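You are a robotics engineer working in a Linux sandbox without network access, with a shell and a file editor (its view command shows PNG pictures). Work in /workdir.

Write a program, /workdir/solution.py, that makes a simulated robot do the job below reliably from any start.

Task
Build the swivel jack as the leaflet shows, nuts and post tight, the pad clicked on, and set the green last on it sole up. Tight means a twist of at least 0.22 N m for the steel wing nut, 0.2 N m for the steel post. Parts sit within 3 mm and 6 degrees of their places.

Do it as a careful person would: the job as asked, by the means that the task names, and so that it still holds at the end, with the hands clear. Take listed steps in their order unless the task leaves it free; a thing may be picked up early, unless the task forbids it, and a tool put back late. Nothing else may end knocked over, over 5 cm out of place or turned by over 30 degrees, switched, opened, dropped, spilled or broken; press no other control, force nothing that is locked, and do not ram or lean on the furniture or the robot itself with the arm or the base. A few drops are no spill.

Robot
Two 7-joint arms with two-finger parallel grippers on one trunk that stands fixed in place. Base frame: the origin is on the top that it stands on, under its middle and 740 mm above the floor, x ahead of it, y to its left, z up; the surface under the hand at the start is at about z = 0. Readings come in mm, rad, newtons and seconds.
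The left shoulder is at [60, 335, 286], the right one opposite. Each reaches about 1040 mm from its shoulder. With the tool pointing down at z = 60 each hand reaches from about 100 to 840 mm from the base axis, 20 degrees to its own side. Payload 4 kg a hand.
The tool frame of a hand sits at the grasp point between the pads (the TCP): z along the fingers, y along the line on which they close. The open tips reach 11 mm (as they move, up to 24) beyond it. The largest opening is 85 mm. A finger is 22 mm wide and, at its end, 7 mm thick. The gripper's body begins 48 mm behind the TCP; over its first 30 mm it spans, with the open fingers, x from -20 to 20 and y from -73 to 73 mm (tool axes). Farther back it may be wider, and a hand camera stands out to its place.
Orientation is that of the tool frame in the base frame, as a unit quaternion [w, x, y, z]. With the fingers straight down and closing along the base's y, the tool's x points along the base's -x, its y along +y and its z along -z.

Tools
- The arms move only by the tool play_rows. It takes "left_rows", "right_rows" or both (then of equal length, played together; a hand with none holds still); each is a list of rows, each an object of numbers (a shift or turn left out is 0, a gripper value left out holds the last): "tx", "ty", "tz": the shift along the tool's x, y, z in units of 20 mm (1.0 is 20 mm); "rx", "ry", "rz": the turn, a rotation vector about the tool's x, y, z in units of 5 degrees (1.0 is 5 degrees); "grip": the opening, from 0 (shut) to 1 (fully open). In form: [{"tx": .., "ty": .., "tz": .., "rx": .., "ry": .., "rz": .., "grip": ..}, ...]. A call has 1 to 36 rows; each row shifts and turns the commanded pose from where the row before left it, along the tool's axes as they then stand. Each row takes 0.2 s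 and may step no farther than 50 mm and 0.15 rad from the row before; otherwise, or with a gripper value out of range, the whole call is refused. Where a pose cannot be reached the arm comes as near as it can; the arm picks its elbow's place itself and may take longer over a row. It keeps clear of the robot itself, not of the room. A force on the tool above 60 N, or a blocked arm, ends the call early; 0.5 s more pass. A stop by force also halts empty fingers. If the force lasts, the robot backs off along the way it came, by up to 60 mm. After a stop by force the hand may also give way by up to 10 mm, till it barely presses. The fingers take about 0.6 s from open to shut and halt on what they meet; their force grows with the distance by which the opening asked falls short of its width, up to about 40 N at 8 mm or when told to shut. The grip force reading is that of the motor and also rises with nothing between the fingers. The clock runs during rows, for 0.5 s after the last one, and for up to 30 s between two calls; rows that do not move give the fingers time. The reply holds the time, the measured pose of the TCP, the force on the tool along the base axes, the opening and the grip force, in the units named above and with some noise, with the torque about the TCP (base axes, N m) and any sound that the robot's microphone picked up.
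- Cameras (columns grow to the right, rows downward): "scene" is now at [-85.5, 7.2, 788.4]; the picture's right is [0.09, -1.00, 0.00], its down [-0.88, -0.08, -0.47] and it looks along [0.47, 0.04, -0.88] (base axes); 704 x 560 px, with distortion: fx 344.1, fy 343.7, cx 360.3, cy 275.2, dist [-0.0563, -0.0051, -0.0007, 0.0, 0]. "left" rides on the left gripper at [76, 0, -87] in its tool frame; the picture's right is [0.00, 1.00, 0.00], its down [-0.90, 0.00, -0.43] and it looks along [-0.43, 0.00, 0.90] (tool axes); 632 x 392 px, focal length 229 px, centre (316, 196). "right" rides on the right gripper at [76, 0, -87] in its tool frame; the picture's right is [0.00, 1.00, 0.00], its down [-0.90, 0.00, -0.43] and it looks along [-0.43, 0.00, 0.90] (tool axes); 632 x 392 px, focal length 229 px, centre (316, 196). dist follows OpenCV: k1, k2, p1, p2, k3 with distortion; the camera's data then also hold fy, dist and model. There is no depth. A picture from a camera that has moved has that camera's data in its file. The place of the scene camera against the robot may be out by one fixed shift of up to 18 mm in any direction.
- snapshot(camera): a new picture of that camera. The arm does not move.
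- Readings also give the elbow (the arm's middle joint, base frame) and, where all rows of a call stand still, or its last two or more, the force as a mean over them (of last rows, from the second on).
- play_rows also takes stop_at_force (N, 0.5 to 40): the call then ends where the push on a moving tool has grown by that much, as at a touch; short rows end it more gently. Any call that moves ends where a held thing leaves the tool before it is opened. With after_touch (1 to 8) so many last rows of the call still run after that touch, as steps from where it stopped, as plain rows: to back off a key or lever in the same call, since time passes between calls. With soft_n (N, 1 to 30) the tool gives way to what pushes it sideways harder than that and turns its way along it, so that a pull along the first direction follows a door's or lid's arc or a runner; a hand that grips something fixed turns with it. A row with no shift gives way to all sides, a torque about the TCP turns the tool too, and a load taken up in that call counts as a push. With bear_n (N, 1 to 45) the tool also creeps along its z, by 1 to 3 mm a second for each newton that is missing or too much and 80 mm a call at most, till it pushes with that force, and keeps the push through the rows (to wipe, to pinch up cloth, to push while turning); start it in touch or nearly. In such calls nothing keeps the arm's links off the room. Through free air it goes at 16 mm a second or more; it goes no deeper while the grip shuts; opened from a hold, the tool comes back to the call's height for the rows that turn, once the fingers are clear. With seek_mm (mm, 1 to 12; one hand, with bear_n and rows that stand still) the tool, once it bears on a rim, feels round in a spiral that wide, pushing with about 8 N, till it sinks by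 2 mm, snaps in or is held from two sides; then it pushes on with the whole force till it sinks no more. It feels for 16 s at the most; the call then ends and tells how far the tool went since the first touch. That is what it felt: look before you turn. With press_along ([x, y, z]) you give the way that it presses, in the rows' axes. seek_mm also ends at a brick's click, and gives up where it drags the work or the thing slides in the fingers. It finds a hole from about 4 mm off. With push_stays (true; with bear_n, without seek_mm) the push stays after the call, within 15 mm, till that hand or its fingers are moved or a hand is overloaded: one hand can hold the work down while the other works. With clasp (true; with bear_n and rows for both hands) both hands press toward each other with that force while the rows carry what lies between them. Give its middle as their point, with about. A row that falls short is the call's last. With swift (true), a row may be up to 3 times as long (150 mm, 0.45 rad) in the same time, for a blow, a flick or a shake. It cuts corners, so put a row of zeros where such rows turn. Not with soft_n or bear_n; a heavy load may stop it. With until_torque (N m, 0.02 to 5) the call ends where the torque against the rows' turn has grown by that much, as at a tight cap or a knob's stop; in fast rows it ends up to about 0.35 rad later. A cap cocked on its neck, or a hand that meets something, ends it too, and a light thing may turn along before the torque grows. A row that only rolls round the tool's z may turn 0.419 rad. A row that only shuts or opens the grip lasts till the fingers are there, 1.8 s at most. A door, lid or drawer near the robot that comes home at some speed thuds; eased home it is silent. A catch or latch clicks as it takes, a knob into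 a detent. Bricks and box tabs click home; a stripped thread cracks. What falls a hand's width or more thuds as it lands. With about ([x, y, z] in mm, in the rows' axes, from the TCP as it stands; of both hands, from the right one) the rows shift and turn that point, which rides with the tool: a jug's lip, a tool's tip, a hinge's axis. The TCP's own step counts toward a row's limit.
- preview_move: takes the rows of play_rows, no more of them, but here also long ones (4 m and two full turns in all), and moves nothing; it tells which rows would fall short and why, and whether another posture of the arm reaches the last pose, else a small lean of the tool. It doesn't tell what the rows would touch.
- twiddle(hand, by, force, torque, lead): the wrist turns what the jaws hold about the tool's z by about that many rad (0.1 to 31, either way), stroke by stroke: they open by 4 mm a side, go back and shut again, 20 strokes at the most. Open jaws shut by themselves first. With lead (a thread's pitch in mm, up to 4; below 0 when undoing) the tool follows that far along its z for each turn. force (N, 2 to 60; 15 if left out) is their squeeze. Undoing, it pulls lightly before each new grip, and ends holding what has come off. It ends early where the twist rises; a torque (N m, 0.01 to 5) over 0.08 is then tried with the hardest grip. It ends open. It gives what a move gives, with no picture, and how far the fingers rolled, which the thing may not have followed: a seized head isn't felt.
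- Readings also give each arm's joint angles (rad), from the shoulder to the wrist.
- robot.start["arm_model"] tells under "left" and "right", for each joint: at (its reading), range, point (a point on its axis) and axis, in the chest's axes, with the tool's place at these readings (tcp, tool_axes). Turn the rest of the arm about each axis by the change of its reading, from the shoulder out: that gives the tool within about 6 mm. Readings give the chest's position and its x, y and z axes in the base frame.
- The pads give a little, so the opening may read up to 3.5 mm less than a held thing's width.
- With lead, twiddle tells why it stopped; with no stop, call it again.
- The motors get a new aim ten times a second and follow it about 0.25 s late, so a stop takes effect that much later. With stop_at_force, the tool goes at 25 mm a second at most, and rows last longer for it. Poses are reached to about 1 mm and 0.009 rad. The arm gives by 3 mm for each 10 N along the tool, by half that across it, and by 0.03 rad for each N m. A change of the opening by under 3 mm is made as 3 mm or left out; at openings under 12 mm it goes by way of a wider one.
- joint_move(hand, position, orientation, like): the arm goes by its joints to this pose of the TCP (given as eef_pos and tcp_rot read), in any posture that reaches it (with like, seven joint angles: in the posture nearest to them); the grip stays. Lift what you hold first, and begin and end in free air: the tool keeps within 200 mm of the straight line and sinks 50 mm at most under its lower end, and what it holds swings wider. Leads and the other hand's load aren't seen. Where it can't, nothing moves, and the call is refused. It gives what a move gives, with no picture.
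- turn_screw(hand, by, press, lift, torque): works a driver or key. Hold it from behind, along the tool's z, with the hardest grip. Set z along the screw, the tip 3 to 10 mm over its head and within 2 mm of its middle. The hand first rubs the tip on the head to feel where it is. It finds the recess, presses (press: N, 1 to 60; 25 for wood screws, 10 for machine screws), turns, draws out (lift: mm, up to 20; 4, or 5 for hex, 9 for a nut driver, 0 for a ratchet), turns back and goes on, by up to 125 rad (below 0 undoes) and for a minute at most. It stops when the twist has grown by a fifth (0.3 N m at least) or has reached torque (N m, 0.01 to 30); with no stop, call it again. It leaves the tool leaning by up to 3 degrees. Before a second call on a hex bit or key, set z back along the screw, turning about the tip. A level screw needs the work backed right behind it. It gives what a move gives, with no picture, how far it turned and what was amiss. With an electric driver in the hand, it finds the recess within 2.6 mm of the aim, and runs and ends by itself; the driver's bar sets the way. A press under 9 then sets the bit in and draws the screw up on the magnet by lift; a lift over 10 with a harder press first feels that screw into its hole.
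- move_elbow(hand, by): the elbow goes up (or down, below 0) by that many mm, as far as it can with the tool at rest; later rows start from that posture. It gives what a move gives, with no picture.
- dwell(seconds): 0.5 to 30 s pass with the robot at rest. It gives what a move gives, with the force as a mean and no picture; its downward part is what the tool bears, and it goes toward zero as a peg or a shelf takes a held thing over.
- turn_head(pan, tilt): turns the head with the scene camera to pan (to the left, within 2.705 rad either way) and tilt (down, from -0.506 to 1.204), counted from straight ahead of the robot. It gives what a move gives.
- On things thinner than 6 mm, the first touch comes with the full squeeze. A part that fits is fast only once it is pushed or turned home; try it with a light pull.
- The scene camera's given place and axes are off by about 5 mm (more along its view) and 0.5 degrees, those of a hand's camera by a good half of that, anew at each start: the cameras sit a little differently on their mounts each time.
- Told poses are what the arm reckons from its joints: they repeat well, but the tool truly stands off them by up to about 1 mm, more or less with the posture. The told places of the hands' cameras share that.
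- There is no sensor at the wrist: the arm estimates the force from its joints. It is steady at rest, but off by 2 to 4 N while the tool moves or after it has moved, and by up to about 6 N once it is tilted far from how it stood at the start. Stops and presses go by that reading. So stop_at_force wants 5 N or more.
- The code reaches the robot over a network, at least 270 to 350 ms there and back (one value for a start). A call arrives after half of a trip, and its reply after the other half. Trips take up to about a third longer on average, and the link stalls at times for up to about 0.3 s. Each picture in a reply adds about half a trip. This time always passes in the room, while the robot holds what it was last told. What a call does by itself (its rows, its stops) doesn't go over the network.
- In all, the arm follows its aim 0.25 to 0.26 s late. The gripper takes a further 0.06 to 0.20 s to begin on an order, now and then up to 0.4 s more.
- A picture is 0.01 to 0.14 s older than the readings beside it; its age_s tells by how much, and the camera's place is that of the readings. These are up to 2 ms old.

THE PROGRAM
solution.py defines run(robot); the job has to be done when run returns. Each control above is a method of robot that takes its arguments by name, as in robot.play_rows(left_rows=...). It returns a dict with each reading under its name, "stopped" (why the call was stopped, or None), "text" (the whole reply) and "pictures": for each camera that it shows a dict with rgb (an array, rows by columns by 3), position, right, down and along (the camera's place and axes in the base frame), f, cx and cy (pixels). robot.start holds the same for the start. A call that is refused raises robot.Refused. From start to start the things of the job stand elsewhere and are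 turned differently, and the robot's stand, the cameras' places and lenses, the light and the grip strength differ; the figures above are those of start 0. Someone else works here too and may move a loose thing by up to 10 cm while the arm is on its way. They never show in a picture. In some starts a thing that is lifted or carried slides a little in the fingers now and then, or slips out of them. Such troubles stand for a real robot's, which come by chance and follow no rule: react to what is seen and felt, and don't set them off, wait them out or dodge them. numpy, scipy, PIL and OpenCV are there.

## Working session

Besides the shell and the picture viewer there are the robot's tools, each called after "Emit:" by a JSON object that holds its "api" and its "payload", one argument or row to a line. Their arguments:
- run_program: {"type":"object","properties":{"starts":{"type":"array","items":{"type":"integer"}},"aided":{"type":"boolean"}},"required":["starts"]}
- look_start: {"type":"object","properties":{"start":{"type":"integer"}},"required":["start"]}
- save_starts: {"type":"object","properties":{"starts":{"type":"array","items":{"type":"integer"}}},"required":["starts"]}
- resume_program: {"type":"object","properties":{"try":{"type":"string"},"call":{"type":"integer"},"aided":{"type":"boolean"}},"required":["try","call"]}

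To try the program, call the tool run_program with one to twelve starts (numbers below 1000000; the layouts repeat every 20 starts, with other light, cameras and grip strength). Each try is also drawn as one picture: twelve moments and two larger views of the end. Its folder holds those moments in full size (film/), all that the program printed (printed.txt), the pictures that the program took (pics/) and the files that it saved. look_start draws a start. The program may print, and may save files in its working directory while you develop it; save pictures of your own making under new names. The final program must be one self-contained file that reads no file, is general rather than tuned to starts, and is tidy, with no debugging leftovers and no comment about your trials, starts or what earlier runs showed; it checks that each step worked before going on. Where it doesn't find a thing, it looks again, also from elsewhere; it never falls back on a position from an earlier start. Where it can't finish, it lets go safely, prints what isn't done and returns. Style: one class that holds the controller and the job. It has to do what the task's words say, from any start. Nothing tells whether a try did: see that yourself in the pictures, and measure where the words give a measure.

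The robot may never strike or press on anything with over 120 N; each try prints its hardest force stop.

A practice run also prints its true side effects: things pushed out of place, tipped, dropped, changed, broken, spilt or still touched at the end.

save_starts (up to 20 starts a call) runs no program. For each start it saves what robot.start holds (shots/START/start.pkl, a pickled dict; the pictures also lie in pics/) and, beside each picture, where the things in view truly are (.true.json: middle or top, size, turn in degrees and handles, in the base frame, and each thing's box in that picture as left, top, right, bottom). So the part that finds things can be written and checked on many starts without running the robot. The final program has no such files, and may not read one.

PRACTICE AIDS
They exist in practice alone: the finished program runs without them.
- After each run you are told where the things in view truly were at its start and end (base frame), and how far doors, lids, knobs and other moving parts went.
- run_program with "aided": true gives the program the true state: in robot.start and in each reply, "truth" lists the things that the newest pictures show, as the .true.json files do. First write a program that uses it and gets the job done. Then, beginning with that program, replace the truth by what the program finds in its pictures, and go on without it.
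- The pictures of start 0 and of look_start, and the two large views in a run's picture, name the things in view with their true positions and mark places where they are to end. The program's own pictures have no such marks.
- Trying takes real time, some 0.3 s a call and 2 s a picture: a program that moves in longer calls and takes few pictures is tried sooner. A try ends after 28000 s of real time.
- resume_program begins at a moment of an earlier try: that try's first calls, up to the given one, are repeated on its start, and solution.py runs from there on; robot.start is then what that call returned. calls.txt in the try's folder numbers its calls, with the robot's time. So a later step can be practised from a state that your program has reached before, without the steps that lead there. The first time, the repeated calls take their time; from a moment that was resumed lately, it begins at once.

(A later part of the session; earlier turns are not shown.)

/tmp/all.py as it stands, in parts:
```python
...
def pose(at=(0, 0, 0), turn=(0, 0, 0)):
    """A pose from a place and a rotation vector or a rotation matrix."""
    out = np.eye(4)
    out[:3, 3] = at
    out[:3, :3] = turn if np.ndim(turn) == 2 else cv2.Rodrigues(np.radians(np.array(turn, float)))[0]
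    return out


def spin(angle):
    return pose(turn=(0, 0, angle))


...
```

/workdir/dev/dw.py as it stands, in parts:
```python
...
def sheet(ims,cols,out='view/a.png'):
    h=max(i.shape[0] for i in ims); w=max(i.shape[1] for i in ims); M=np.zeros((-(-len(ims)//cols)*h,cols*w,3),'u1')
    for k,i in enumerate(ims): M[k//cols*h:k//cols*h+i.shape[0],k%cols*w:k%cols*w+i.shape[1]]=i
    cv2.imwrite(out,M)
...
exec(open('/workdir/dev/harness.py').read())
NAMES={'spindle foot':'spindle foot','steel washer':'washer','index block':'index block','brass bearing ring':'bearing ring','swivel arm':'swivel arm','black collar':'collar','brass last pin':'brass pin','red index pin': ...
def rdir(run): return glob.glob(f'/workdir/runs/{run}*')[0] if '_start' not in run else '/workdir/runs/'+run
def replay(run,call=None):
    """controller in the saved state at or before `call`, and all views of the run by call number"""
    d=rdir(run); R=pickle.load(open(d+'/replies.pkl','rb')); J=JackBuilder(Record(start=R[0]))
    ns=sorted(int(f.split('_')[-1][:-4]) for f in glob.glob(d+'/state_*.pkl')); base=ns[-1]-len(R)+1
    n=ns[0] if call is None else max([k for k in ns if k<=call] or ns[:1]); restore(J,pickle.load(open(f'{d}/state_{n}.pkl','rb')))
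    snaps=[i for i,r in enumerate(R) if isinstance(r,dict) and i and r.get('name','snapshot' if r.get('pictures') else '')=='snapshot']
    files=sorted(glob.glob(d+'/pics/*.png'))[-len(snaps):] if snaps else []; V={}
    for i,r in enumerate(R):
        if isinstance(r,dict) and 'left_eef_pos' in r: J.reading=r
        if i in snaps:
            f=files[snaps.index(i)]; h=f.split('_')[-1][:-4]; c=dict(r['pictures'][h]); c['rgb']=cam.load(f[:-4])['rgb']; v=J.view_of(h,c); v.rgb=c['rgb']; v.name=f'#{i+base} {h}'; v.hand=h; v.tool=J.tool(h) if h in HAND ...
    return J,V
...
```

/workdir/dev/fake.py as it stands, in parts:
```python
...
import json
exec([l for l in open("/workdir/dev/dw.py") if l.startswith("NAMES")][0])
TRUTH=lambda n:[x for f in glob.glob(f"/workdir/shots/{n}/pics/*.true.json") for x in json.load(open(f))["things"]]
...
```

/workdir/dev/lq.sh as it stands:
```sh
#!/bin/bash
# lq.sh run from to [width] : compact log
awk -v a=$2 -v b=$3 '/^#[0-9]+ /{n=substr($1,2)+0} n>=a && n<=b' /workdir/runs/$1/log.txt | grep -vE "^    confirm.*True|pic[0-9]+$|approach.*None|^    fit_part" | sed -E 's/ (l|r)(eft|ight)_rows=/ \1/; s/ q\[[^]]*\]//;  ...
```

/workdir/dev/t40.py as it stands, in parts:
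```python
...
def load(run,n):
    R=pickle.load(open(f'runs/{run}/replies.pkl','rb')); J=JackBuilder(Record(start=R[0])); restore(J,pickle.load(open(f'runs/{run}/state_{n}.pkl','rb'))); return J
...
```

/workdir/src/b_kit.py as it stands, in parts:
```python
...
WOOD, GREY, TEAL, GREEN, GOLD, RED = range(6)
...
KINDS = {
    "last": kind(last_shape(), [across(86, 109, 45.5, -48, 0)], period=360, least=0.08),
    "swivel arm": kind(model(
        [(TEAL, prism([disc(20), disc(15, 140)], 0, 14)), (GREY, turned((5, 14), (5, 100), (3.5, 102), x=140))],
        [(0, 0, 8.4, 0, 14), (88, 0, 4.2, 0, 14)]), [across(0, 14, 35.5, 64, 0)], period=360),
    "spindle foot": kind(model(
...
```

View /workdir/view/leaflet.png

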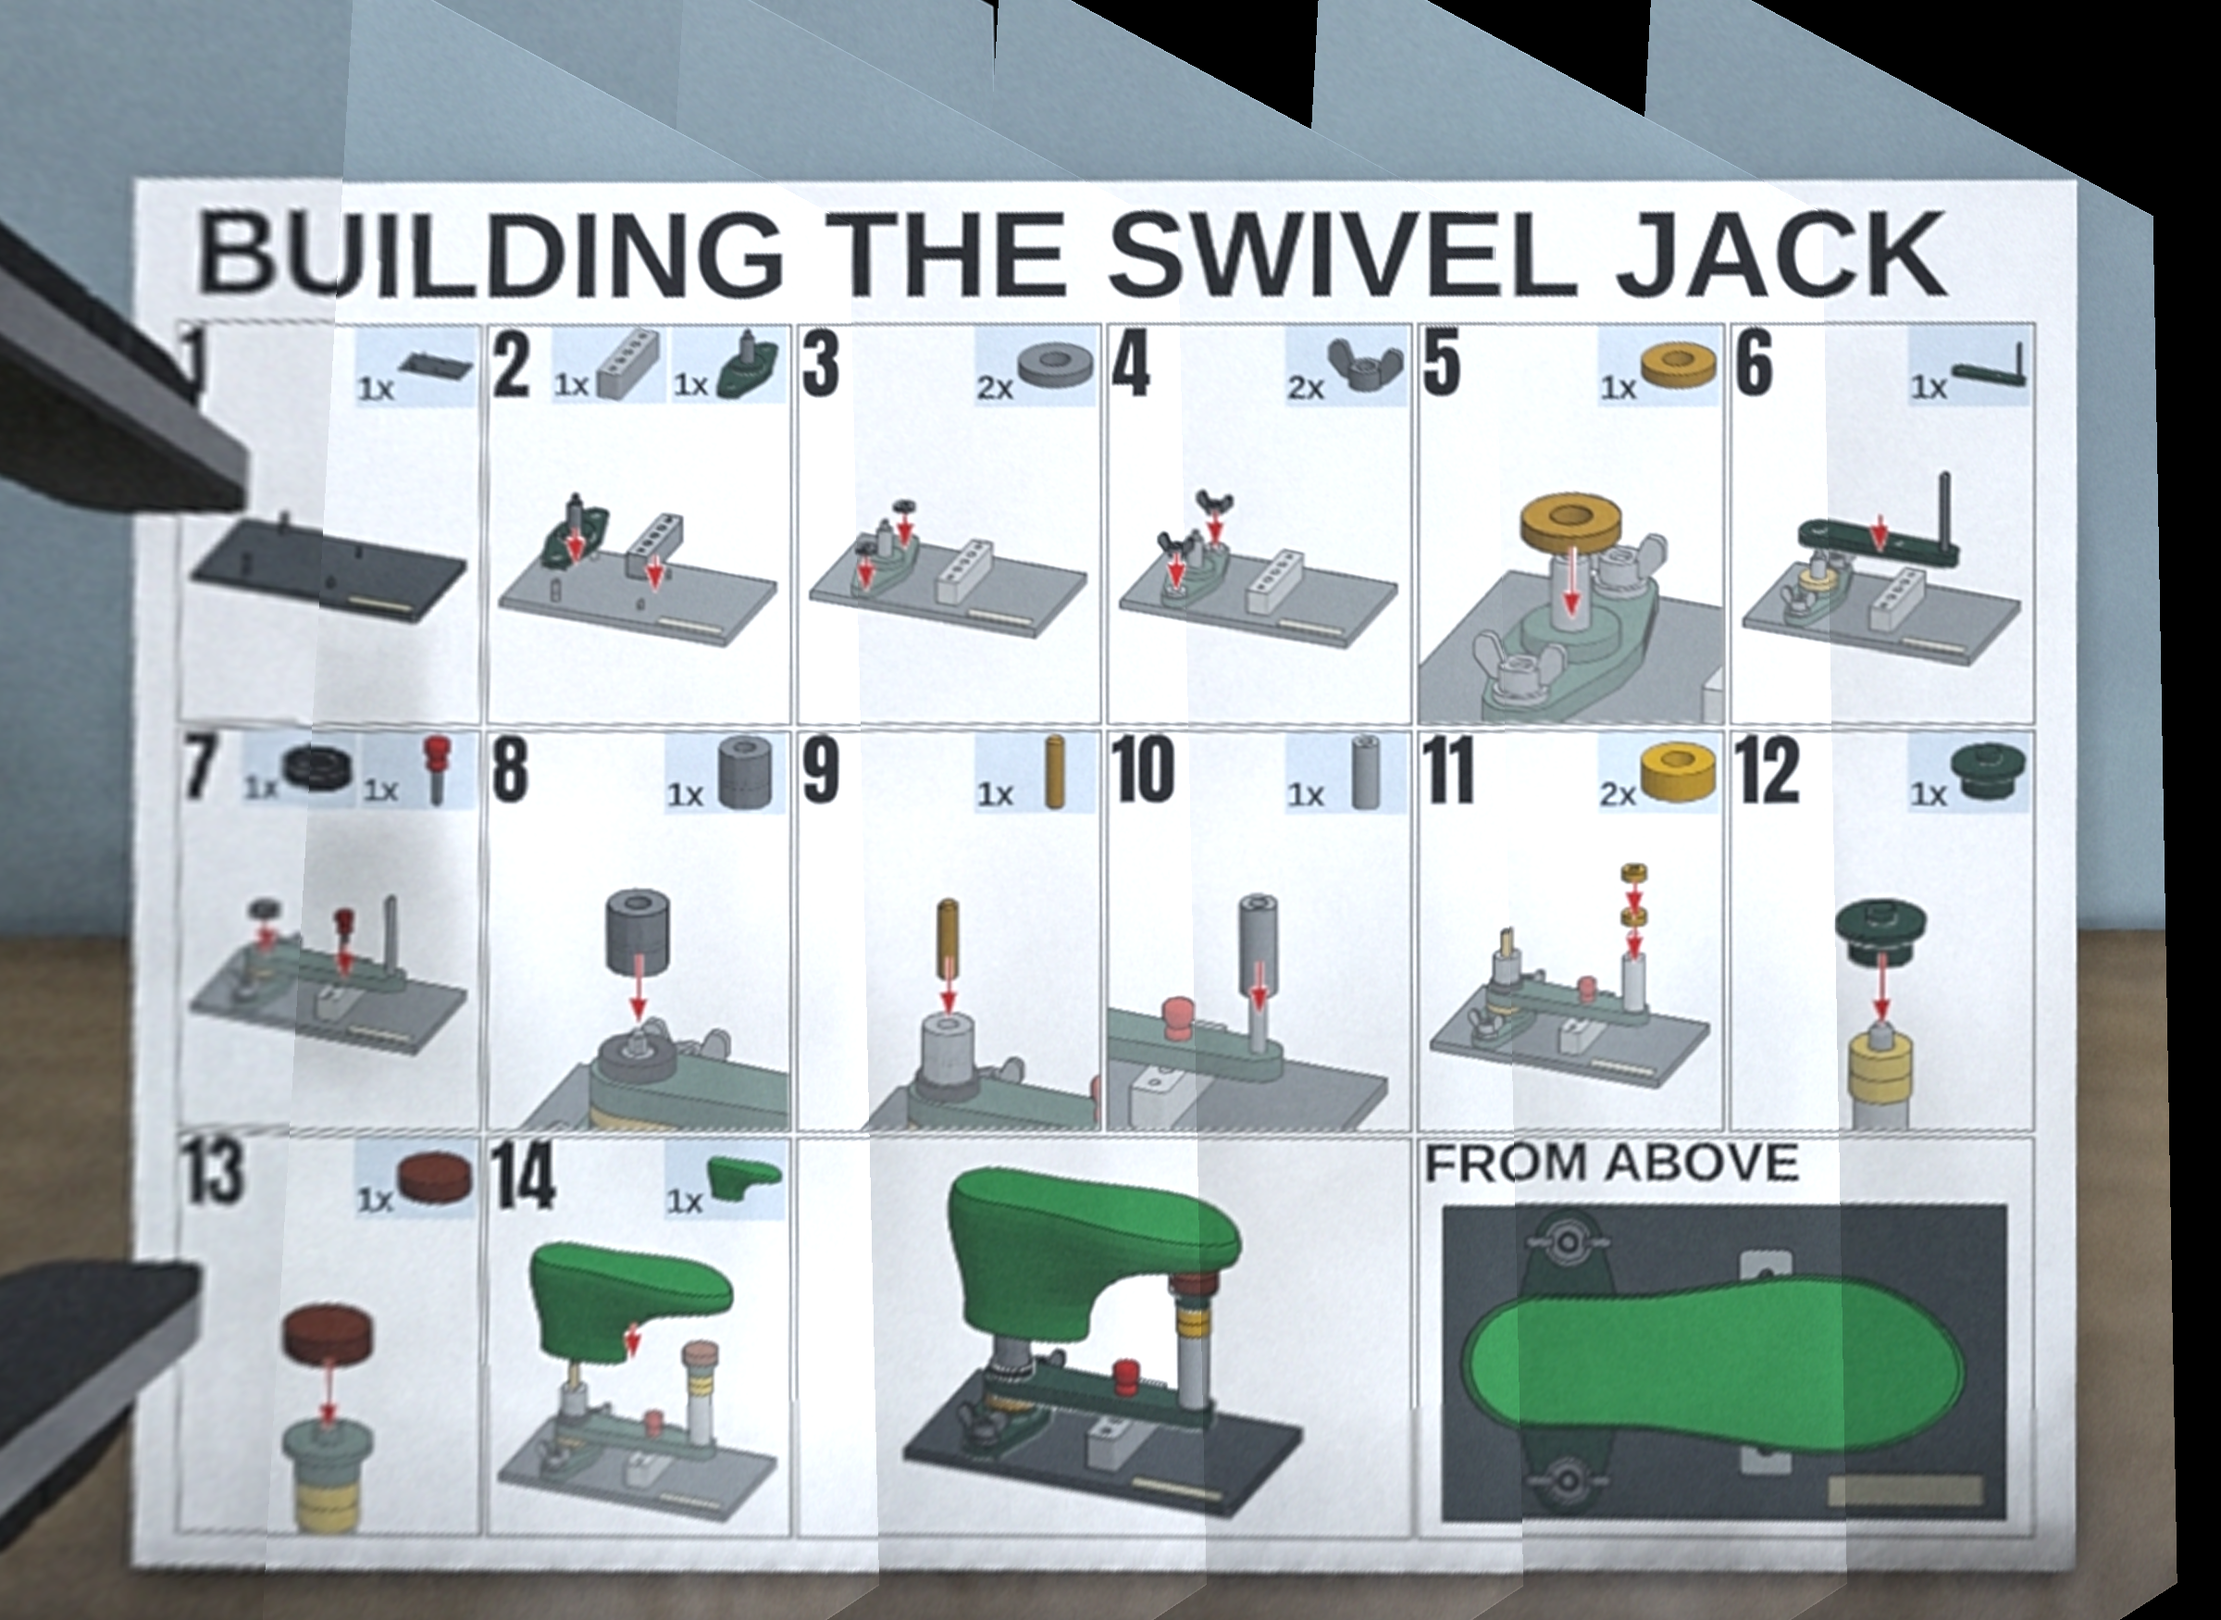

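```bash
cd /workdir; grep "=====" runs/017_start24/log.txt | tail -2; n=$(grep "=====" runs/017_start24/log.txt | tail -1 | sed -E 's/.*call ([0-9]+).*/\1/'); dev/lq.sh 017_start24 $n 900 190 | head -120
```

```text
===== fit_part saddle done at call 611 t 1264.4
===== fit_part pad done at call 645 t 1317.7
 refit_bed [0.1 0.2 -0. ] yaw-0.01 sup0.59 True
 refit pad [0.6 -0.1 -0. ] sup0.56
 seated <pad [252.3 92.3 158.1 -0.1] s0.53> right [251.6 92.1 158.1 -0.1] -> True 
 click_on <pad [252.3 92.3 158.1 -0.1] s0.53> right [251.6 92.1 158.1 -0.1] -> True 
===== fit_part pad done at call 645 t 1317.7
#647 t1324 r17 p[333.0,-639.9,284.9] F[-0.4,-1.7,-1.1] Mz-0.04 w50.6 
#649 t1327 l6 p[407.7,475.8,181.7] F[1.2,-1.0,0.5] Mz-0.1 w85.1 
 approach <last [409.2 426.4 12. -88.9] s0.24> . -> <plan left c9.9 at[408.3 474.5 116.3] lean0 slant0 open63.5> 
#652 t1333 l15 sf=9 p[408.4,474.9,116.1] F[0.4,-1.9,0.9] Mz0.03 w63.4 
#653 t1335 l1 p[408.4,473.9,116.5] F[0.2,-1.3,1.1] Mz-0.11 w45.4 
 held last w45.4 in_hand [-46.9 0.5 49.7] seems [2.3 0. 1. ] turn 1.7
#655 t1338 l3 p[408.0,474.4,156.7] F[-0.1,-2.4,-1.9] Mz-0.28 w45.4 
 take -> True 
#657 t1346 l36 p[451.4,138.9,299.5] F[2.6,0.3,-2.2] Mz-0.4 w45.4 
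#658 t1347 l2 p[452.5,139.1,299.5] F[1.2,1.2,-2.3] Mz-0.24 w45.4 
#661 t1356 r30 p[443.0,-34.4,291.8] F[-0.8,-2.1,0.7] Mz0.33 w85.1 
#663 t1361 r16 sf=10 p[436.8,44.8,297.7] F[0.8,-4.3,-1.0] Mz0.56 w85.1 
#664 t1363 r1 p[436.5,44.4,298.1] F[-1.1,-3.0,2.6] Mz0.24 w65.9 
 held last w65.9 in_hand [-28.3 -1. 41.2] seems [1. 0.3 -1.1] turn 1.2
#666 t1365 l1 p[452.0,139.1,300.3] F[1.8,0.7,1.0] Mz-0.23 w84.8 
#667 t1367 l4 p[453.2,209.5,299.6] F[0.8,0.0,1.6] Mz-0.16 w84.8 
 held last w65.9 in_hand [-28.9 -0.4 41.8] seems [1.4 0.2 -1.4] turn 0.9
#671 t1374 l26 p[334.7,640.0,289.2] F[2.1,-0.9,0.5] Mz-0.04 w84.8 
 hand_over <plan left c9.9 at[408.3 474.5 116.3] lean0 slant0 open63.5> . -> [250.7 166.3 209.1 127.1 -127.4 0. ] 
#672 t1378 move_elbow hand=right by=247.02329501868024 p[436.4,45.2,296.5] F[-0.4,-0.9,0.2] Mz0.32 w65.9 
#674 t1388 r36 p[251.6,195.5,262.3] F[-1.9,-1.2,0.5] Mz-0.04 w65.6 
 regard last SLID [-0.7 0.7 -2.1] turn -1.0 sup 0.22
#677 t1397 l34 p[275.7,376.3,198.8] F[0.6,-0.9,1.5] Mz-0.04 w84.8 
#680 t1405 l34 p[335.3,639.6,290.8] F[1.6,-2.5,0.5] Mz0.12 w84.8 
 refit_bed [-0.4 0.9 -0.1] yaw0.16 sup0.66 True
 refit brass pin [-0.1 ] sup0.45
#681 t1407 r3 p[249.6,196.6,226.7] F[-0.5,-1.0,0.0] Mz0.24 w65.6 
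#682 t1410 r12 sf=9 p[250.0,195.6,219.4] F[-1.3,-1.4,-0.2] Mz0.07 w65.6 r10 FORCE
 lower h=24.6 of 28 off(tool) [-0.8 -0.6]
#683 t1411 r1 p[250.8,196.7,220.9] F[-1.0,-2.1,0.4] Mz-0.01 w65.6 
#684 t1415 r3 bear_n=14 seek_mm=4 p[252.0,185.3,212.7] F[-0.7,-2.9,1.2] Mz0.02 w65.6 the right tool went since the first touch: [1.0,-10.8,-6.5] r3 it sank and bears again,or is held from tw
#685 t1416 r1 p[251.8,185.3,212.9] F[-0.3,-1.8,0.9] Mz0.02 w65.6 
#686 t1433 r3 bear_n=14 seek_mm=6 p[247.6,190.1,213.3] F[0.3,-8.5,10.7] Mz0.04 w65.6 the right tool went since the first touch: [-4.7,4.0,0.6]
 slide_in right . [250.4 196.7 194.8 -126.9 -126.4 -0.7] -> False 
#687 t1436 r9 p[247.3,191.4,249.0] F[-1.3,-3.8,-0.9] Mz-0.08 w65.6 
 shun right [250.4 196.7 194.8 -126.9 -126.4 -0.7] -> None 
#689 t1438 r1 p[249.8,197.7,255.7] F[-1.2,-1.6,0.6] Mz-0.02 w65.6 
 regard last still [0.4 -0.1 -0.7] turn 0.7 sup 0.15
#692 t1446 l34 p[276.3,377.2,198.2] F[1.2,-1.4,2.2] Mz-0.19 w84.8 
#695 t1455 l34 p[334.6,640.0,289.8] F[1.4,-1.3,1.0] Mz0.01 w84.8 
 refit_bed [0.1 0.3 0. ] yaw0.02 sup0.64 True
 refit brass pin [0. -0. 0.] sup0.38
#696 t1457 r3 p[251.2,197.0,224.4] F[-0.2,-1.5,-0.4] Mz0.25 w65.6 
#697 t1460 r11 sf=9 p[250.1,197.2,214.8] F[-0.2,-1.8,0.1] Mz0.14 w65.6 r10 FORCE
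 lower h=20.0 of 28 off(tool) [0.6 -0.5]
#698 t1460 r1 p[250.0,197.3,215.2] F[0.4,0.0,0.8] Mz0.1 w65.6 
#699 t1478 r3 bear_n=14 seek_mm=4 p[254.0,199.0,214.8] F[-3.6,-2.7,5.4] Mz0.11 w65.6 the right tool went since the first touch: [3.8,0.8,-0.1]
#700 t1479 r1 p[254.9,199.2,215.0] F[-3.0,-3.8,3.5] Mz0.04 w65.6 
#701 t1497 r3 bear_n=14 seek_mm=6 p[259.1,200.0,214.6] F[-3.0,-4.0,10.4] Mz0.17 w65.3 the right tool went since the first touch: [4.1,0.9,-0.5]
 slide_in right . [250.5 197. 194.8 -126.9 -126.5 -0.7] -> False 
#702 t1499 r9 p[259.8,200.3,249.5] F[-0.7,-0.7,0.3] Mz-0.14 w65.3 
 shun right [250.5 197. 194.8 -126.9 -126.5 -0.7] -> None 
#704 t1501 r2 p[250.4,197.1,256.3] F[-0.2,-1.1,0.1] Mz-0.03 w65.3 
 regard last still [-0.1 0.1 -0.6] turn 1.2 sup 0.15
#707 t1510 l34 p[274.7,377.2,198.7] F[-0.7,-0.9,1.0] Mz-0.04 w84.8 
#710 t1519 l34 p[334.7,639.2,290.3] F[-0.2,-1.4,0.2] Mz0.13 w84.8 
 refit_bed [-0.1 0.2 0. ] yaw-0.02 sup0.62 True
 refit brass pin [-0. -0. -0.] sup0.36
#711 t1520 r3 p[250.3,197.3,223.9] F[-0.9,-1.3,0.5] Mz0.04 w65.3 
#712 t1523 r11 sf=9 p[250.9,198.3,214.5] F[-1.1,-2.1,0.3] Mz0.01 w65.3 r10 FORCE
 lower h=19.7 of 28 off(tool) [1.4 0.5]
#713 t1524 r1 p[250.4,197.2,214.4] F[-2.3,-1.4,1.3] Mz-0.09 w65.3 
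#714 t1542 r3 bear_n=14 seek_mm=4 p[254.1,194.9,213.7] F[-1.6,0.5,5.8] Mz0.09 w65.3 the right tool went since the first touch: [3.2,-2.9,-0.8]
#715 t1543 r1 p[253.7,194.0,213.4] F[-1.4,0.9,5.7] Mz0.08 w65.3 
#716 t1560 r3 bear_n=14 seek_mm=6 p[256.8,196.6,213.1] F[-3.3,-5.1,10.3] Mz0.25 w65.3 the right tool went since the first touch: [3.2,2.7,-0.1]
 slide_in right . [250.4 197.2 194.8 -126.9 -126.5 -0.7] -> False 
#717 t1563 r9 p[257.4,196.9,249.6] F[-1.4,-1.2,0.4] Mz-0.03 w65.3 
 shun right [250.4 197.2 194.8 -126.9 -126.5 -0.7] -> None 
#718 t1567 c1 r36 sf=7 p[257.5,197.6,213.7] F[-0.8,-1.9,0.2] Mz0.17 w65.3 r12 FORCE
#719 t1569 r1 p[257.9,197.2,212.1] F[0.1,-0.5,1.0] Mz0.12 w75.5 
#720 t1571 r4 p[257.1,196.7,271.7] F[-1.9,-1.7,-1.9] Mz-0.02 w75.5 heard: thud
 put_down right -> None 
#722 t1576 r19 p[334.8,-639.9,290.1] F[-0.4,-0.8,-0.8] Mz-0.04 w75.5 
#724 t1581 l15 p[235.2,208.7,232.6] F[0.5,-1.6,0.6] Mz-0.22 w84.8 
 confirm <last [261.8 168.5 64. -56.9] s0.24> . -> False by [0. 0. 0.]
#727 t1585 l5 p[257.5,183.8,170.2] F[0.9,-1.9,1.4] Mz0.11 w84.8 
#730 t1592 l19 p[280.1,184.8,169.6] F[0.8,-1.1,2.1] Mz-0.04 w84.8 
#733 t1596 l11 p[335.1,639.7,289.7] F[-0.5,-0.4,0.9] Mz-0.02 w84.8 
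#735 t1601 r16 p[290.2,47.4,166.6] F[-2.4,-1.6,1.3] Mz-0.04 w85.1 
#738 t1607 r16 p[334.0,-640.8,290.2] F[-1.8,0.4,0.3] Mz0.08 w85.1 
#740 t1610 l9 p[259.0,273.3,168.7] F[2.4,-0.5,-0.8] Mz-0.06 w84.8 
#743 t1616 l9 p[336.1,638.5,289.3] F[1.2,-1.8,2.2] Mz-0.05 w84.8 
#745 t1622 r17 p[132.2,45.9,166.6] F[0.6,-1.2,-0.3] Mz0.19 w85.1 
#748 t1628 r17 p[336.8,-639.5,290.8] F[-2.1,-1.5,-0.5] Mz0.11 w85.1 
#750 t1634 r17 p[369.3,107.4,152.7] F[-2.6,-2.3,-0.3] Mz0.23 w85.1 
#753 t1640 r17 p[335.9,-639.0,287.4] F[-1.8,-0.5,1.0] Mz0.03 w85.1 
#755 t1645 l10 p[369.3,240.1,154.1] F[1.9,-2.0,0.6] Mz0.09 w84.8 
#758 t1650 l10 p[335.1,640.9,289.7] F[0.8,-1.2,2.1] Mz-0.03 w84.8 
#760 t1654 r13 p[219.3,-92.3,154.2] F[-1.3,-3.4,-0.8] Mz0.3 w85.1 
#763 t1660 r13 p[336.0,-641.0,288.3] F[-2.3,-0.1,-1.3] Mz0.13 w85.1 
#765 t1662 l5 p[258.8,482.9,169.3] F[1.1,0.0,1.2] Mz0.04 w84.8 
#768 t1666 l5 p[334.5,640.2,290.6] F[1.3,-1.4,1.4] Mz-0.16 w84.8 
#770 t1670 r15 p[100.6,-126.4,168.3] F[-0.7,-3.6,1.2] Mz0.0 w85.1 
#773 t1676 r13 p[370.1,-180.1,154.7] F[0.0,-1.6,-0.6] Mz0.22 w85.1 
#776 t1681 r14 p[334.4,-640.5,289.3] F[-2.4,-1.2,-1.0] Mz-0.08 w85.1 
#778 t1685 l14 p[59.0,536.1,154.8] F[-0.2,-2.2,0.2] Mz0.21 w84.8 
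#781 t1690 l12 p[369.3,449.9,154.4] F[-0.4,-0.9,0.4] Mz-0.09 w84.8 
#784 t1693 l6 p[334.2,639.1,289.5] F[0.8,-1.6,2.1] Mz-0.02 w84.8 
#786 t1696 r9 p[259.6,-307.0,168.3] F[-1.6,-2.1,1.5] Mz0.22 w85.1 
#789 t1700 r9 p[334.7,-640.6,288.8] F[-2.1,-1.0,-0.4] Mz0.08 w85.1 
#791 t1703 l4 p[218.9,619.0,155.0] F[0.2,-0.2,2.3] Mz-0.01 w84.8 
#794 t1706 l4 p[334.7,639.4,289.7] F[-0.4,-1.9,0.4] Mz-0.03 w84.8 
#796 t1710 r14 p[369.6,-360.0,154.1] F[-0.2,-2.0,0.9] Mz0.17 w85.1 
#799 t1716 r14 p[335.1,-639.5,289.4] F[-0.5,-1.1,-0.2] Mz0.11 w85.1 
#801 t1720 l14 p[59.0,706.9,154.4] F[1.3,-1.9,0.7] Mz-0.04 w84.8 
#804 t1724 l11 p[368.7,619.7,154.6] F[0.8,-1.4,0.3] Mz0.06 w84.8 
#807 t1728 l4 p[335.1,639.6,289.6] F[0.4,-0.6,-0.4] Mz-0.01 w84.8 
end 807 cpu 87.791591651
```

```bash
cd /workdir; for r in 017_start20 017_start21 017_start22 017_start25 017_start26; do echo == $r; n=$(grep "=====" runs/$r/log.txt | tail -2 | head -1| sed -E 's/.*call ([0-9]+).*/\1/'); dev/lq.sh $r $n 2000 190 | grep -E "held|regard|lower|seek|slide_in|refit|hand_over|FORCE"; done
```

```text
== 017_start20
 refit_bed [0.1 0. -0.1] yaw-0.01 sup0.68 True
 refit pad [-0.2 0.3 -0. ] sup0.65
 held last w45.1 in_hand [-48.8 0. 50.4] seems [-0.7 0.1 2.6] turn 0.6
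 held last w65.9 in_hand [-27.9 -1.1 41.3] seems [0.7 0.2 -2.5] turn 0.9
 held last w65.9 in_hand [-27.4 -1.3 41.5] seems [0.6 -0. -2.5] turn 1.0
 hand_over <plan left c9.7 at[465.3 369.6 116.2] lean0 slant0 open63.5> . -> [252. 68. 209. -127.2 127.4 0. ] 
 regard last still [0.1 0. -1.4] turn -0.2 sup 0.22
 refit_bed [-1.1 -0.4 -0.1] yaw0.06 sup0.57 True
 refit brass pin [0.1 ] sup0.41
 lower h=-0.4 of 28 off(tool) [1.2 0.3]
 slide_in right . [252. 95.5 195.8 126.8 127.2 0.1] -> True 
== 017_start21
 refit_bed [0. -0.2 -0. ] yaw-0.01 sup0.57 True
 refit pad [0.5 0.5 -0. ] sup0.54
 held last w45.6 in_hand [47.9 0.1 49.4] seems [1.1 0.1 -0.8] turn -0.2
 held last w66.0 in_hand [26.9 -0.5 40.7] seems [-4.2 0.5 -1.7] turn 0.2
 held last w66.0 in_hand [27. 0.4 39.3] seems [-1.4 -0.9 -1.4] turn -0.8
 hand_over <plan left c9.5 at[422.5 526.8 116.4] lean0 slant0 open63.5> . -> [249.9 216.8 209. 127.2 -127.3 0. ] 
 regard last still [-0.3 0.2 0.1] turn -0.3 sup 0.31
 refit_bed [-0.1 ] yaw0.02 sup0.66 True
 refit brass pin [0.1 ] sup0.39
 lower h=2.0 of 28 off(tool) [0. -1.2]
 slide_in right . [249.7 243.9 194. -127.4 126.4 -0.1] -> True 
== 017_start22
 refit_bed [0.1 -0.1 0. ] yaw-0.00 sup0.59 True
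 refit pad [0.4 -0.3 -0. ] sup0.44
 held last w45.5 in_hand [-47.8 0.1 49.5] seems [-0.8 -0.4 3. ] turn 0.9
 held last w65.3 in_hand [-28.1 -0. 41.3] seems [-0.2 -0.3 -1.8] turn 0.6
 held last w65.3 in_hand [-31.4 0. 40.2] seems [1. 0.5 -0.9] turn 1.2
 hand_over <plan left c9.9 at[458.4 425.2 116.3] lean0 slant0 open63.5> . -> [300.8 117.2 209. 127.3 -127.2 0. ] 
 regard last still [-0.1 0.3 -0.8] turn -0.1 sup 0.24
 refit_bed [-0.5 0.5 -0.1] yaw-0.03 sup0.56 True
 refit brass pin [0.1 ] sup0.34
 lower h=1.6 of 28 off(tool) [0.5 -0.3]
 slide_in right . [301.3 150.7 193.5 127.8 125.1 -2.5] -> True 
== 017_start25
 refit_bed [-0.3 0.1 0. ] yaw-0.04 sup0.67 True
 refit pad [0.1 0.6 -0. ] sup0.65
 held last w45.6 in_hand [46.9 -0.3 48.9] seems [0.1 0. -0.2] turn 0.1
 held last w66.0 in_hand [27.8 -0.8 39.9] seems [-5.3 0.7 -1. ] turn 1.0
 held last w66.0 in_hand [27.4 0.4 39.1] seems [-1. -0.6 -0.2] turn 0.8
 hand_over <plan left c9.9 at[414.9 452.6 116.2] lean0 slant0 open63.5> . -> [250.8 167.7 209. 127.3 -127.2 0. ] 
 regard last still [0.1 0. -0.8] turn -0.1 sup 0.37
 refit_bed [0.2 0.1 -0. ] yaw0.02 sup0.58 True
 refit brass pin [-0. -0. 0.] sup0.27
 lower h=1.7 of 28 off(tool) [0.4 -0.3]
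 slide_in right . [251.2 195.7 193.3 127.6 -126.4 0.1] -> True 
== 017_start26
 refit_bed [-0.2 -0.2 0. ] yaw-0.01 sup0.48 True
 refit pad [0.2 0.1 -0. ] sup0.46
 held last w45.5 in_hand [48.5 -0.2 47. ] seems [0.4 0. -0.6] turn 0.3
#679 t1310 l36 p[491.9,334.0,298.2] F[-1.8,-0.7,-1.8] Mz0.16 w23.9 heard: thud r12 the held thing left the tool
 hand_over <plan left c9.8 at[511.8 421.8 116.3] lean0 slant0 open63.5> . -> None 
 held last w45.2 in_hand [48.3 -0.4 50.3] seems [0.1 0. -0.1] turn 0.0
 held last w66.1 in_hand [27.2 0.4 40.9] seems [-1. -0.5 -1.2] turn 0.0
 held last w66.1 in_hand [27.1 0.8 40.1] seems [-1.7 -0.5 -0.2] turn -0.4
 hand_over <plan left c9.7 at[492.1 357.4 116.3] lean0 slant0 open63.5> . -> [302. 118.2 209. 127.2 -127.4 0. ] 
 regard last still [0.4 -0. 0.4] turn 0.2 sup 0.29
 refit_bed [-1.3 0.5 -0. ] yaw-0.07 sup0.49 True
 refit brass pin [0. 0. -0.] sup0.26
 lower h=1.2 of 28 off(tool) [0.1 -0.3]
 slide_in right . [301.5 146.5 194.2 127.4 -126.2 0.3] -> True 
```

```bash
cd /workdir; cat > /tmp/l1.py <<'E'
exec(open('/workdir/dev/dw.py').read())
import copy
out=[]
for run in ['017_start20','017_start21','017_start22','017_start24','017_start25','017_start26','017_start23','017_start27','017_start28']:
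    J,V=replay(run,10000)
    for k,v in V.items():
        tr=[t for t in v.reading.get('truth',[]) if t['name']=='green last']
        g=(v.colours==GREEN)&v.free
        if g.sum()>2500:
            out.append(dict(run=run,k=k,v=v,tr=tr[0] if tr else None,area=int(g.sum())))
    print(run,[(o['k'],o['area']) for o in out if o['run']==run])
print(out[0]['tr'])
for o in out:
    v=o['v']; v.reading={k:x for k,x in v.reading.items() if k!='pictures'}; del v.chroma
    o['v']=vars(v)
pickle.dump(out,open('/tmp/lastviews.pkl','wb'))
E
time python3 /tmp/l1.py
```

```text
017_start20 [(6, 3671), (16, 4255), (27, 12559), (36, 7342), (39, 5145), (42, 5567), (46, 11996), (78, 26531), (83, 2608), (105, 21983), (159, 14482), (173, 4256), (241, 3052), (244, 3465), (269, 8537), (273, 3678), (283, 6375), (286, 3491), (302, 9597), (384, 3144), (434, 2926), (438, 4215), (454, 7321), (513, 5793), (516, 5661), (520, 5929), (525, 4032), (529, 12030), (532, 2647), (539, 13326), (542, 8270), (590, 10761), (598, 2745), (603, 2745), (606, 5917), (619, 2785), (637, 3122), (642, 9593), (646, 14047), (651, 15125), (654, 18889), (657, 35185), (660, 9956), (661, 35263), (666, 37099), (669, 10918), (678, 13443)]
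017_start21 [(5, 4378), (11, 6235), (22, 14433), (31, 4972), (34, 4274), (69, 10423), (73, 12125), (90, 8956), (112, 3999), (259, 5279), (279, 5413), (382, 7031), (386, 3576), (422, 4172), (426, 2549), (430, 16238), (442, 3996), (458, 12049), (461, 2962), (515, 11556), (518, 5647), (522, 5137), (532, 9327), (542, 9908), (545, 9069), (549, 9755), (553, 5228), (558, 5169), (569, 4712), (574, 4892), (644, 17189), (648, 29299), (653, 30424), (656, 28472), (659, 67452), (662, 18053), (663, 67441), (669, 69788), (672, 12505), (681, 11547)]
017_start22 [(5, 3816), (11, 6249), (17, 2531), (22, 14771), (31, 12135), (34, 5614), (37, 15477), (69, 10648), (73, 11060), (100, 13004), (109, 15393), (120, 16475), (170, 3134), (255, 17079), (336, 5748), (360, 3849), (365, 3783), (368, 5538), (371, 3542), (375, 3848), (387, 2545), (391, 3964), (394, 10611), (410, 15570), (460, 6260), (464, 4842), (469, 16324), (477, 16487), (484, 3500), (487, 5985), (491, 20453), (495, 4048), (500, 3686), (511, 4747), (516, 4219), (548, 5480), (553, 5255), (569, 5370), (586, 4717), (596, 9536), (600, 16158), (605, 18241), (608, 17591), (611, 27886), (614, 10658), (615, 28044), (621, 30269), (624, 12681), (633, 12779)]
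017_start24 [(5, 4124), (11, 5793), (22, 14019), (31, 12398), (34, 5815), (65, 20547), (69, 21050), (117, 13161), (121, 10310), (130, 17726), (141, 17665), (270, 14738), (273, 3469), (341, 16538), (363, 9841), (367, 20356), (389, 16914), (394, 17983), (414, 2880), (422, 11732), (430, 2752), (434, 4293), (450, 13500), (453, 3493), (499, 13980), (503, 5200), (507, 5428), (512, 8989), (516, 14892), (526, 14910), (533, 3164), (543, 6710), (546, 7546), (550, 14988), (555, 10308), (560, 10164), (574, 11980), (579, 11718), (590, 2587), (595, 2829), (606, 5543), (611, 6226), (627, 6287), (630, 4201), (645, 6940), (650, 9093), (654, 13733), (659, 14795), (662, 19536), (665, 38868), (668, 9307), (669, 39408), (675, 39372), (678, 11126), (690, 42311), (693, 11972), (705, 43345), (708, 12002), (725, 14516), (728, 28318), (731, 3601), (736, 19535), (741, 25872), (751, 22414), (756, 27073), (761, 2829), (766, 9743)]
017_start25 [(5, 4512), (11, 5109), (27, 12829), (36, 9123), (39, 5236), (103, 16459), (107, 16727), (112, 16581), (116, 4046), (127, 5164), (146, 4066), (149, 3297), (235, 4094), (257, 5061), (271, 4496), (284, 8633), (354, 7405), (366, 5214), (371, 6320), (380, 3638), (408, 13970), (412, 8260), (446, 4038), (465, 13356), (468, 2950), (514, 11067), (518, 5847), (522, 6497), (531, 14304), (541, 14713), (544, 5089), (573, 2846), (589, 2864), (600, 2894), (605, 3104), (608, 3671), (621, 2736), (638, 2932), (646, 16581), (650, 28757), (655, 29782), (658, 27489), (661, 64803), (664, 17093), (665, 65223), (670, 66990), (673, 11500), (682, 12647)]
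017_start26 [(5, 4575), (11, 5505), (27, 14884), (36, 5679), (39, 3580), (42, 18175), (46, 15414), (78, 24104), (105, 12677), (143, 2879), (159, 2637), (233, 5053), (311, 18065), (405, 5580), (453, 3999), (464, 6803), (476, 4061), (546, 5256), (550, 6634), (555, 17081), (563, 6937), (623, 3830), (639, 8947), (643, 7114), (648, 27390), (652, 4628), (655, 5208), (669, 4175), (672, 17607), (676, 31471), (683, 24530), (686, 16945), (690, 30649), (695, 32020), (698, 29554), (701, 74696), (704, 17409), (705, 74699), (710, 77224), (713, 12040), (722, 13830)]
017_start23 [(5, 3935), (11, 5892), (22, 18829), (31, 4681), (34, 4896), (76, 16410), (98, 2585), (102, 29608), (316, 3187), (325, 3286), (334, 3313), (349, 13025), (355, 13384), (358, 6919), (373, 7541), (381, 20821), (384, 25591), (395, 3540), (407, 13202), (424, 3775), (455, 7550), (463, 13903), (466, 6991), (479, 17452), (488, 13254)]
017_start27 [(5, 4011), (11, 6390), (17, 2677), (22, 11457), (25, 6259), (31, 4990), (34, 5597), (40, 3380), (49, 3830), (72, 8599), (75, 10812), (78, 13670), (82, 12110), (114, 38867), (137, 45529), (141, 19717), (146, 56400), (240, 8502), (287, 7883), (296, 8076), (305, 8321), (317, 5272), (341, 2864), (399, 2963), (428, 3004)]
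017_start28 [(5, 4387), (14, 11007), (23, 3438), (26, 3990), (68, 18745), (94, 30404), (197, 10889), (206, 4562), (279, 4906)]
{'name': 'green last', 'centre': [441.0, 410.0, 66.0], 'size': [224.0, 80.0, 109.0], 'yaw': 121.0, 'tilt': 0, 'foot_top_z': [12.0, 121.0]}
real	0m21.744s
user	0m16.917s
sys	0m3.591s
```

```bash
cd /workdir; cat > /tmp/l2.py <<'E'
exec(open('/workdir/dev/dw.py').read())
D=pickle.load(open('/tmp/lastviews.pkl','rb'))
for o in D: o['v']=Record(**o['v'])
S=KINDS['last']
def truepose(t):
    R=spin(t['yaw'])@pose(turn=(180,0,0) if t['tilt']>90 else (0,0,0))
    return pose(t['centre'])@R@pose(-S.middle)
ims=[]
for o in D:
    if o['run']=='017_start24' and o['k'] in (65,130,654,659,662,668,669,675,678,693) or o['run']=='017_start21' and o['k'] in (672,681):
        print(o['run'],o['k'],o['tr'])
        im=o['v'].rgb[:,:,::-1].copy(); cv2.putText(im,o['v'].name,(2,12),0,.5,(0,255,255),1); ims.append(im)
sheet(ims,3)
print(S.middle)
E
python3 /tmp/l2.py
```

```text
017_start21 672 {'name': 'green last', 'centre': [251.0, 218.0, 215.0], 'size': [224.0, 80.0, 109.0], 'yaw': -89.0, 'tilt': 179, 'foot_top_z': [160.0, 271.0]}
017_start21 681 {'name': 'green last', 'centre': [251.0, 217.0, 154.0], 'size': [224.0, 80.0, 109.0], 'yaw': -89.0, 'tilt': 180, 'foot_top_z': [100.0, 209.0]}
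017_start24 65 {'name': 'green last', 'centre': [409.0, 427.0, 66.0], 'size': [224.0, 80.0, 109.0], 'yaw': -90.0, 'tilt': 0, 'foot_top_z': [12.0, 121.0]}
017_start24 130 {'name': 'green last', 'centre': [409.0, 427.0, 66.0], 'size': [224.0, 80.0, 109.0], 'yaw': -90.0, 'tilt': 0, 'foot_top_z': [12.0, 121.0]}
017_start24 654 {'name': 'green last', 'centre': [409.0, 427.0, 66.0], 'size': [224.0, 80.0, 109.0], 'yaw': -90.0, 'tilt': 0, 'foot_top_z': [12.0, 121.0]}
017_start24 659 {'name': 'green last', 'centre': [407.0, 85.0, 299.0], 'size': [224.0, 80.0, 109.0], 'yaw': -177.0, 'tilt': 90, 'foot_top_z': [258.0, 341.0]}
017_start24 662 {'name': 'green last', 'centre': [407.0, 85.0, 299.0], 'size': [224.0, 80.0, 109.0], 'yaw': -177.0, 'tilt': 90, 'foot_top_z': [258.0, 341.0]}
017_start24 668 {'name': 'green last', 'centre': [407.0, 86.0, 297.0], 'size': [224.0, 80.0, 109.0], 'yaw': -177.0, 'tilt': 90, 'foot_top_z': [255.0, 339.0]}
017_start24 669 {'name': 'green last', 'centre': [407.0, 86.0, 297.0], 'size': [224.0, 80.0, 109.0], 'yaw': -177.0, 'tilt': 90, 'foot_top_z': [255.0, 339.0]}
017_start24 675 {'name': 'green last', 'centre': [251.0, 166.0, 221.0], 'size': [224.0, 80.0, 109.0], 'yaw': -91.0, 'tilt': 178, 'foot_top_z': [165.0, 278.0]}
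017_start24 678 {'name': 'green last', 'centre': [251.0, 166.0, 221.0], 'size': [224.0, 80.0, 109.0], 'yaw': -91.0, 'tilt': 178, 'foot_top_z': [164.0, 278.0]}
017_start24 693 {'name': 'green last', 'centre': [249.0, 177.0, 212.0], 'size': [224.0, 80.0, 109.0], 'yaw': -90.0, 'tilt': 167, 'foot_top_z': [134.0, 290.0]}
[-0.3  0.  54.5]
```

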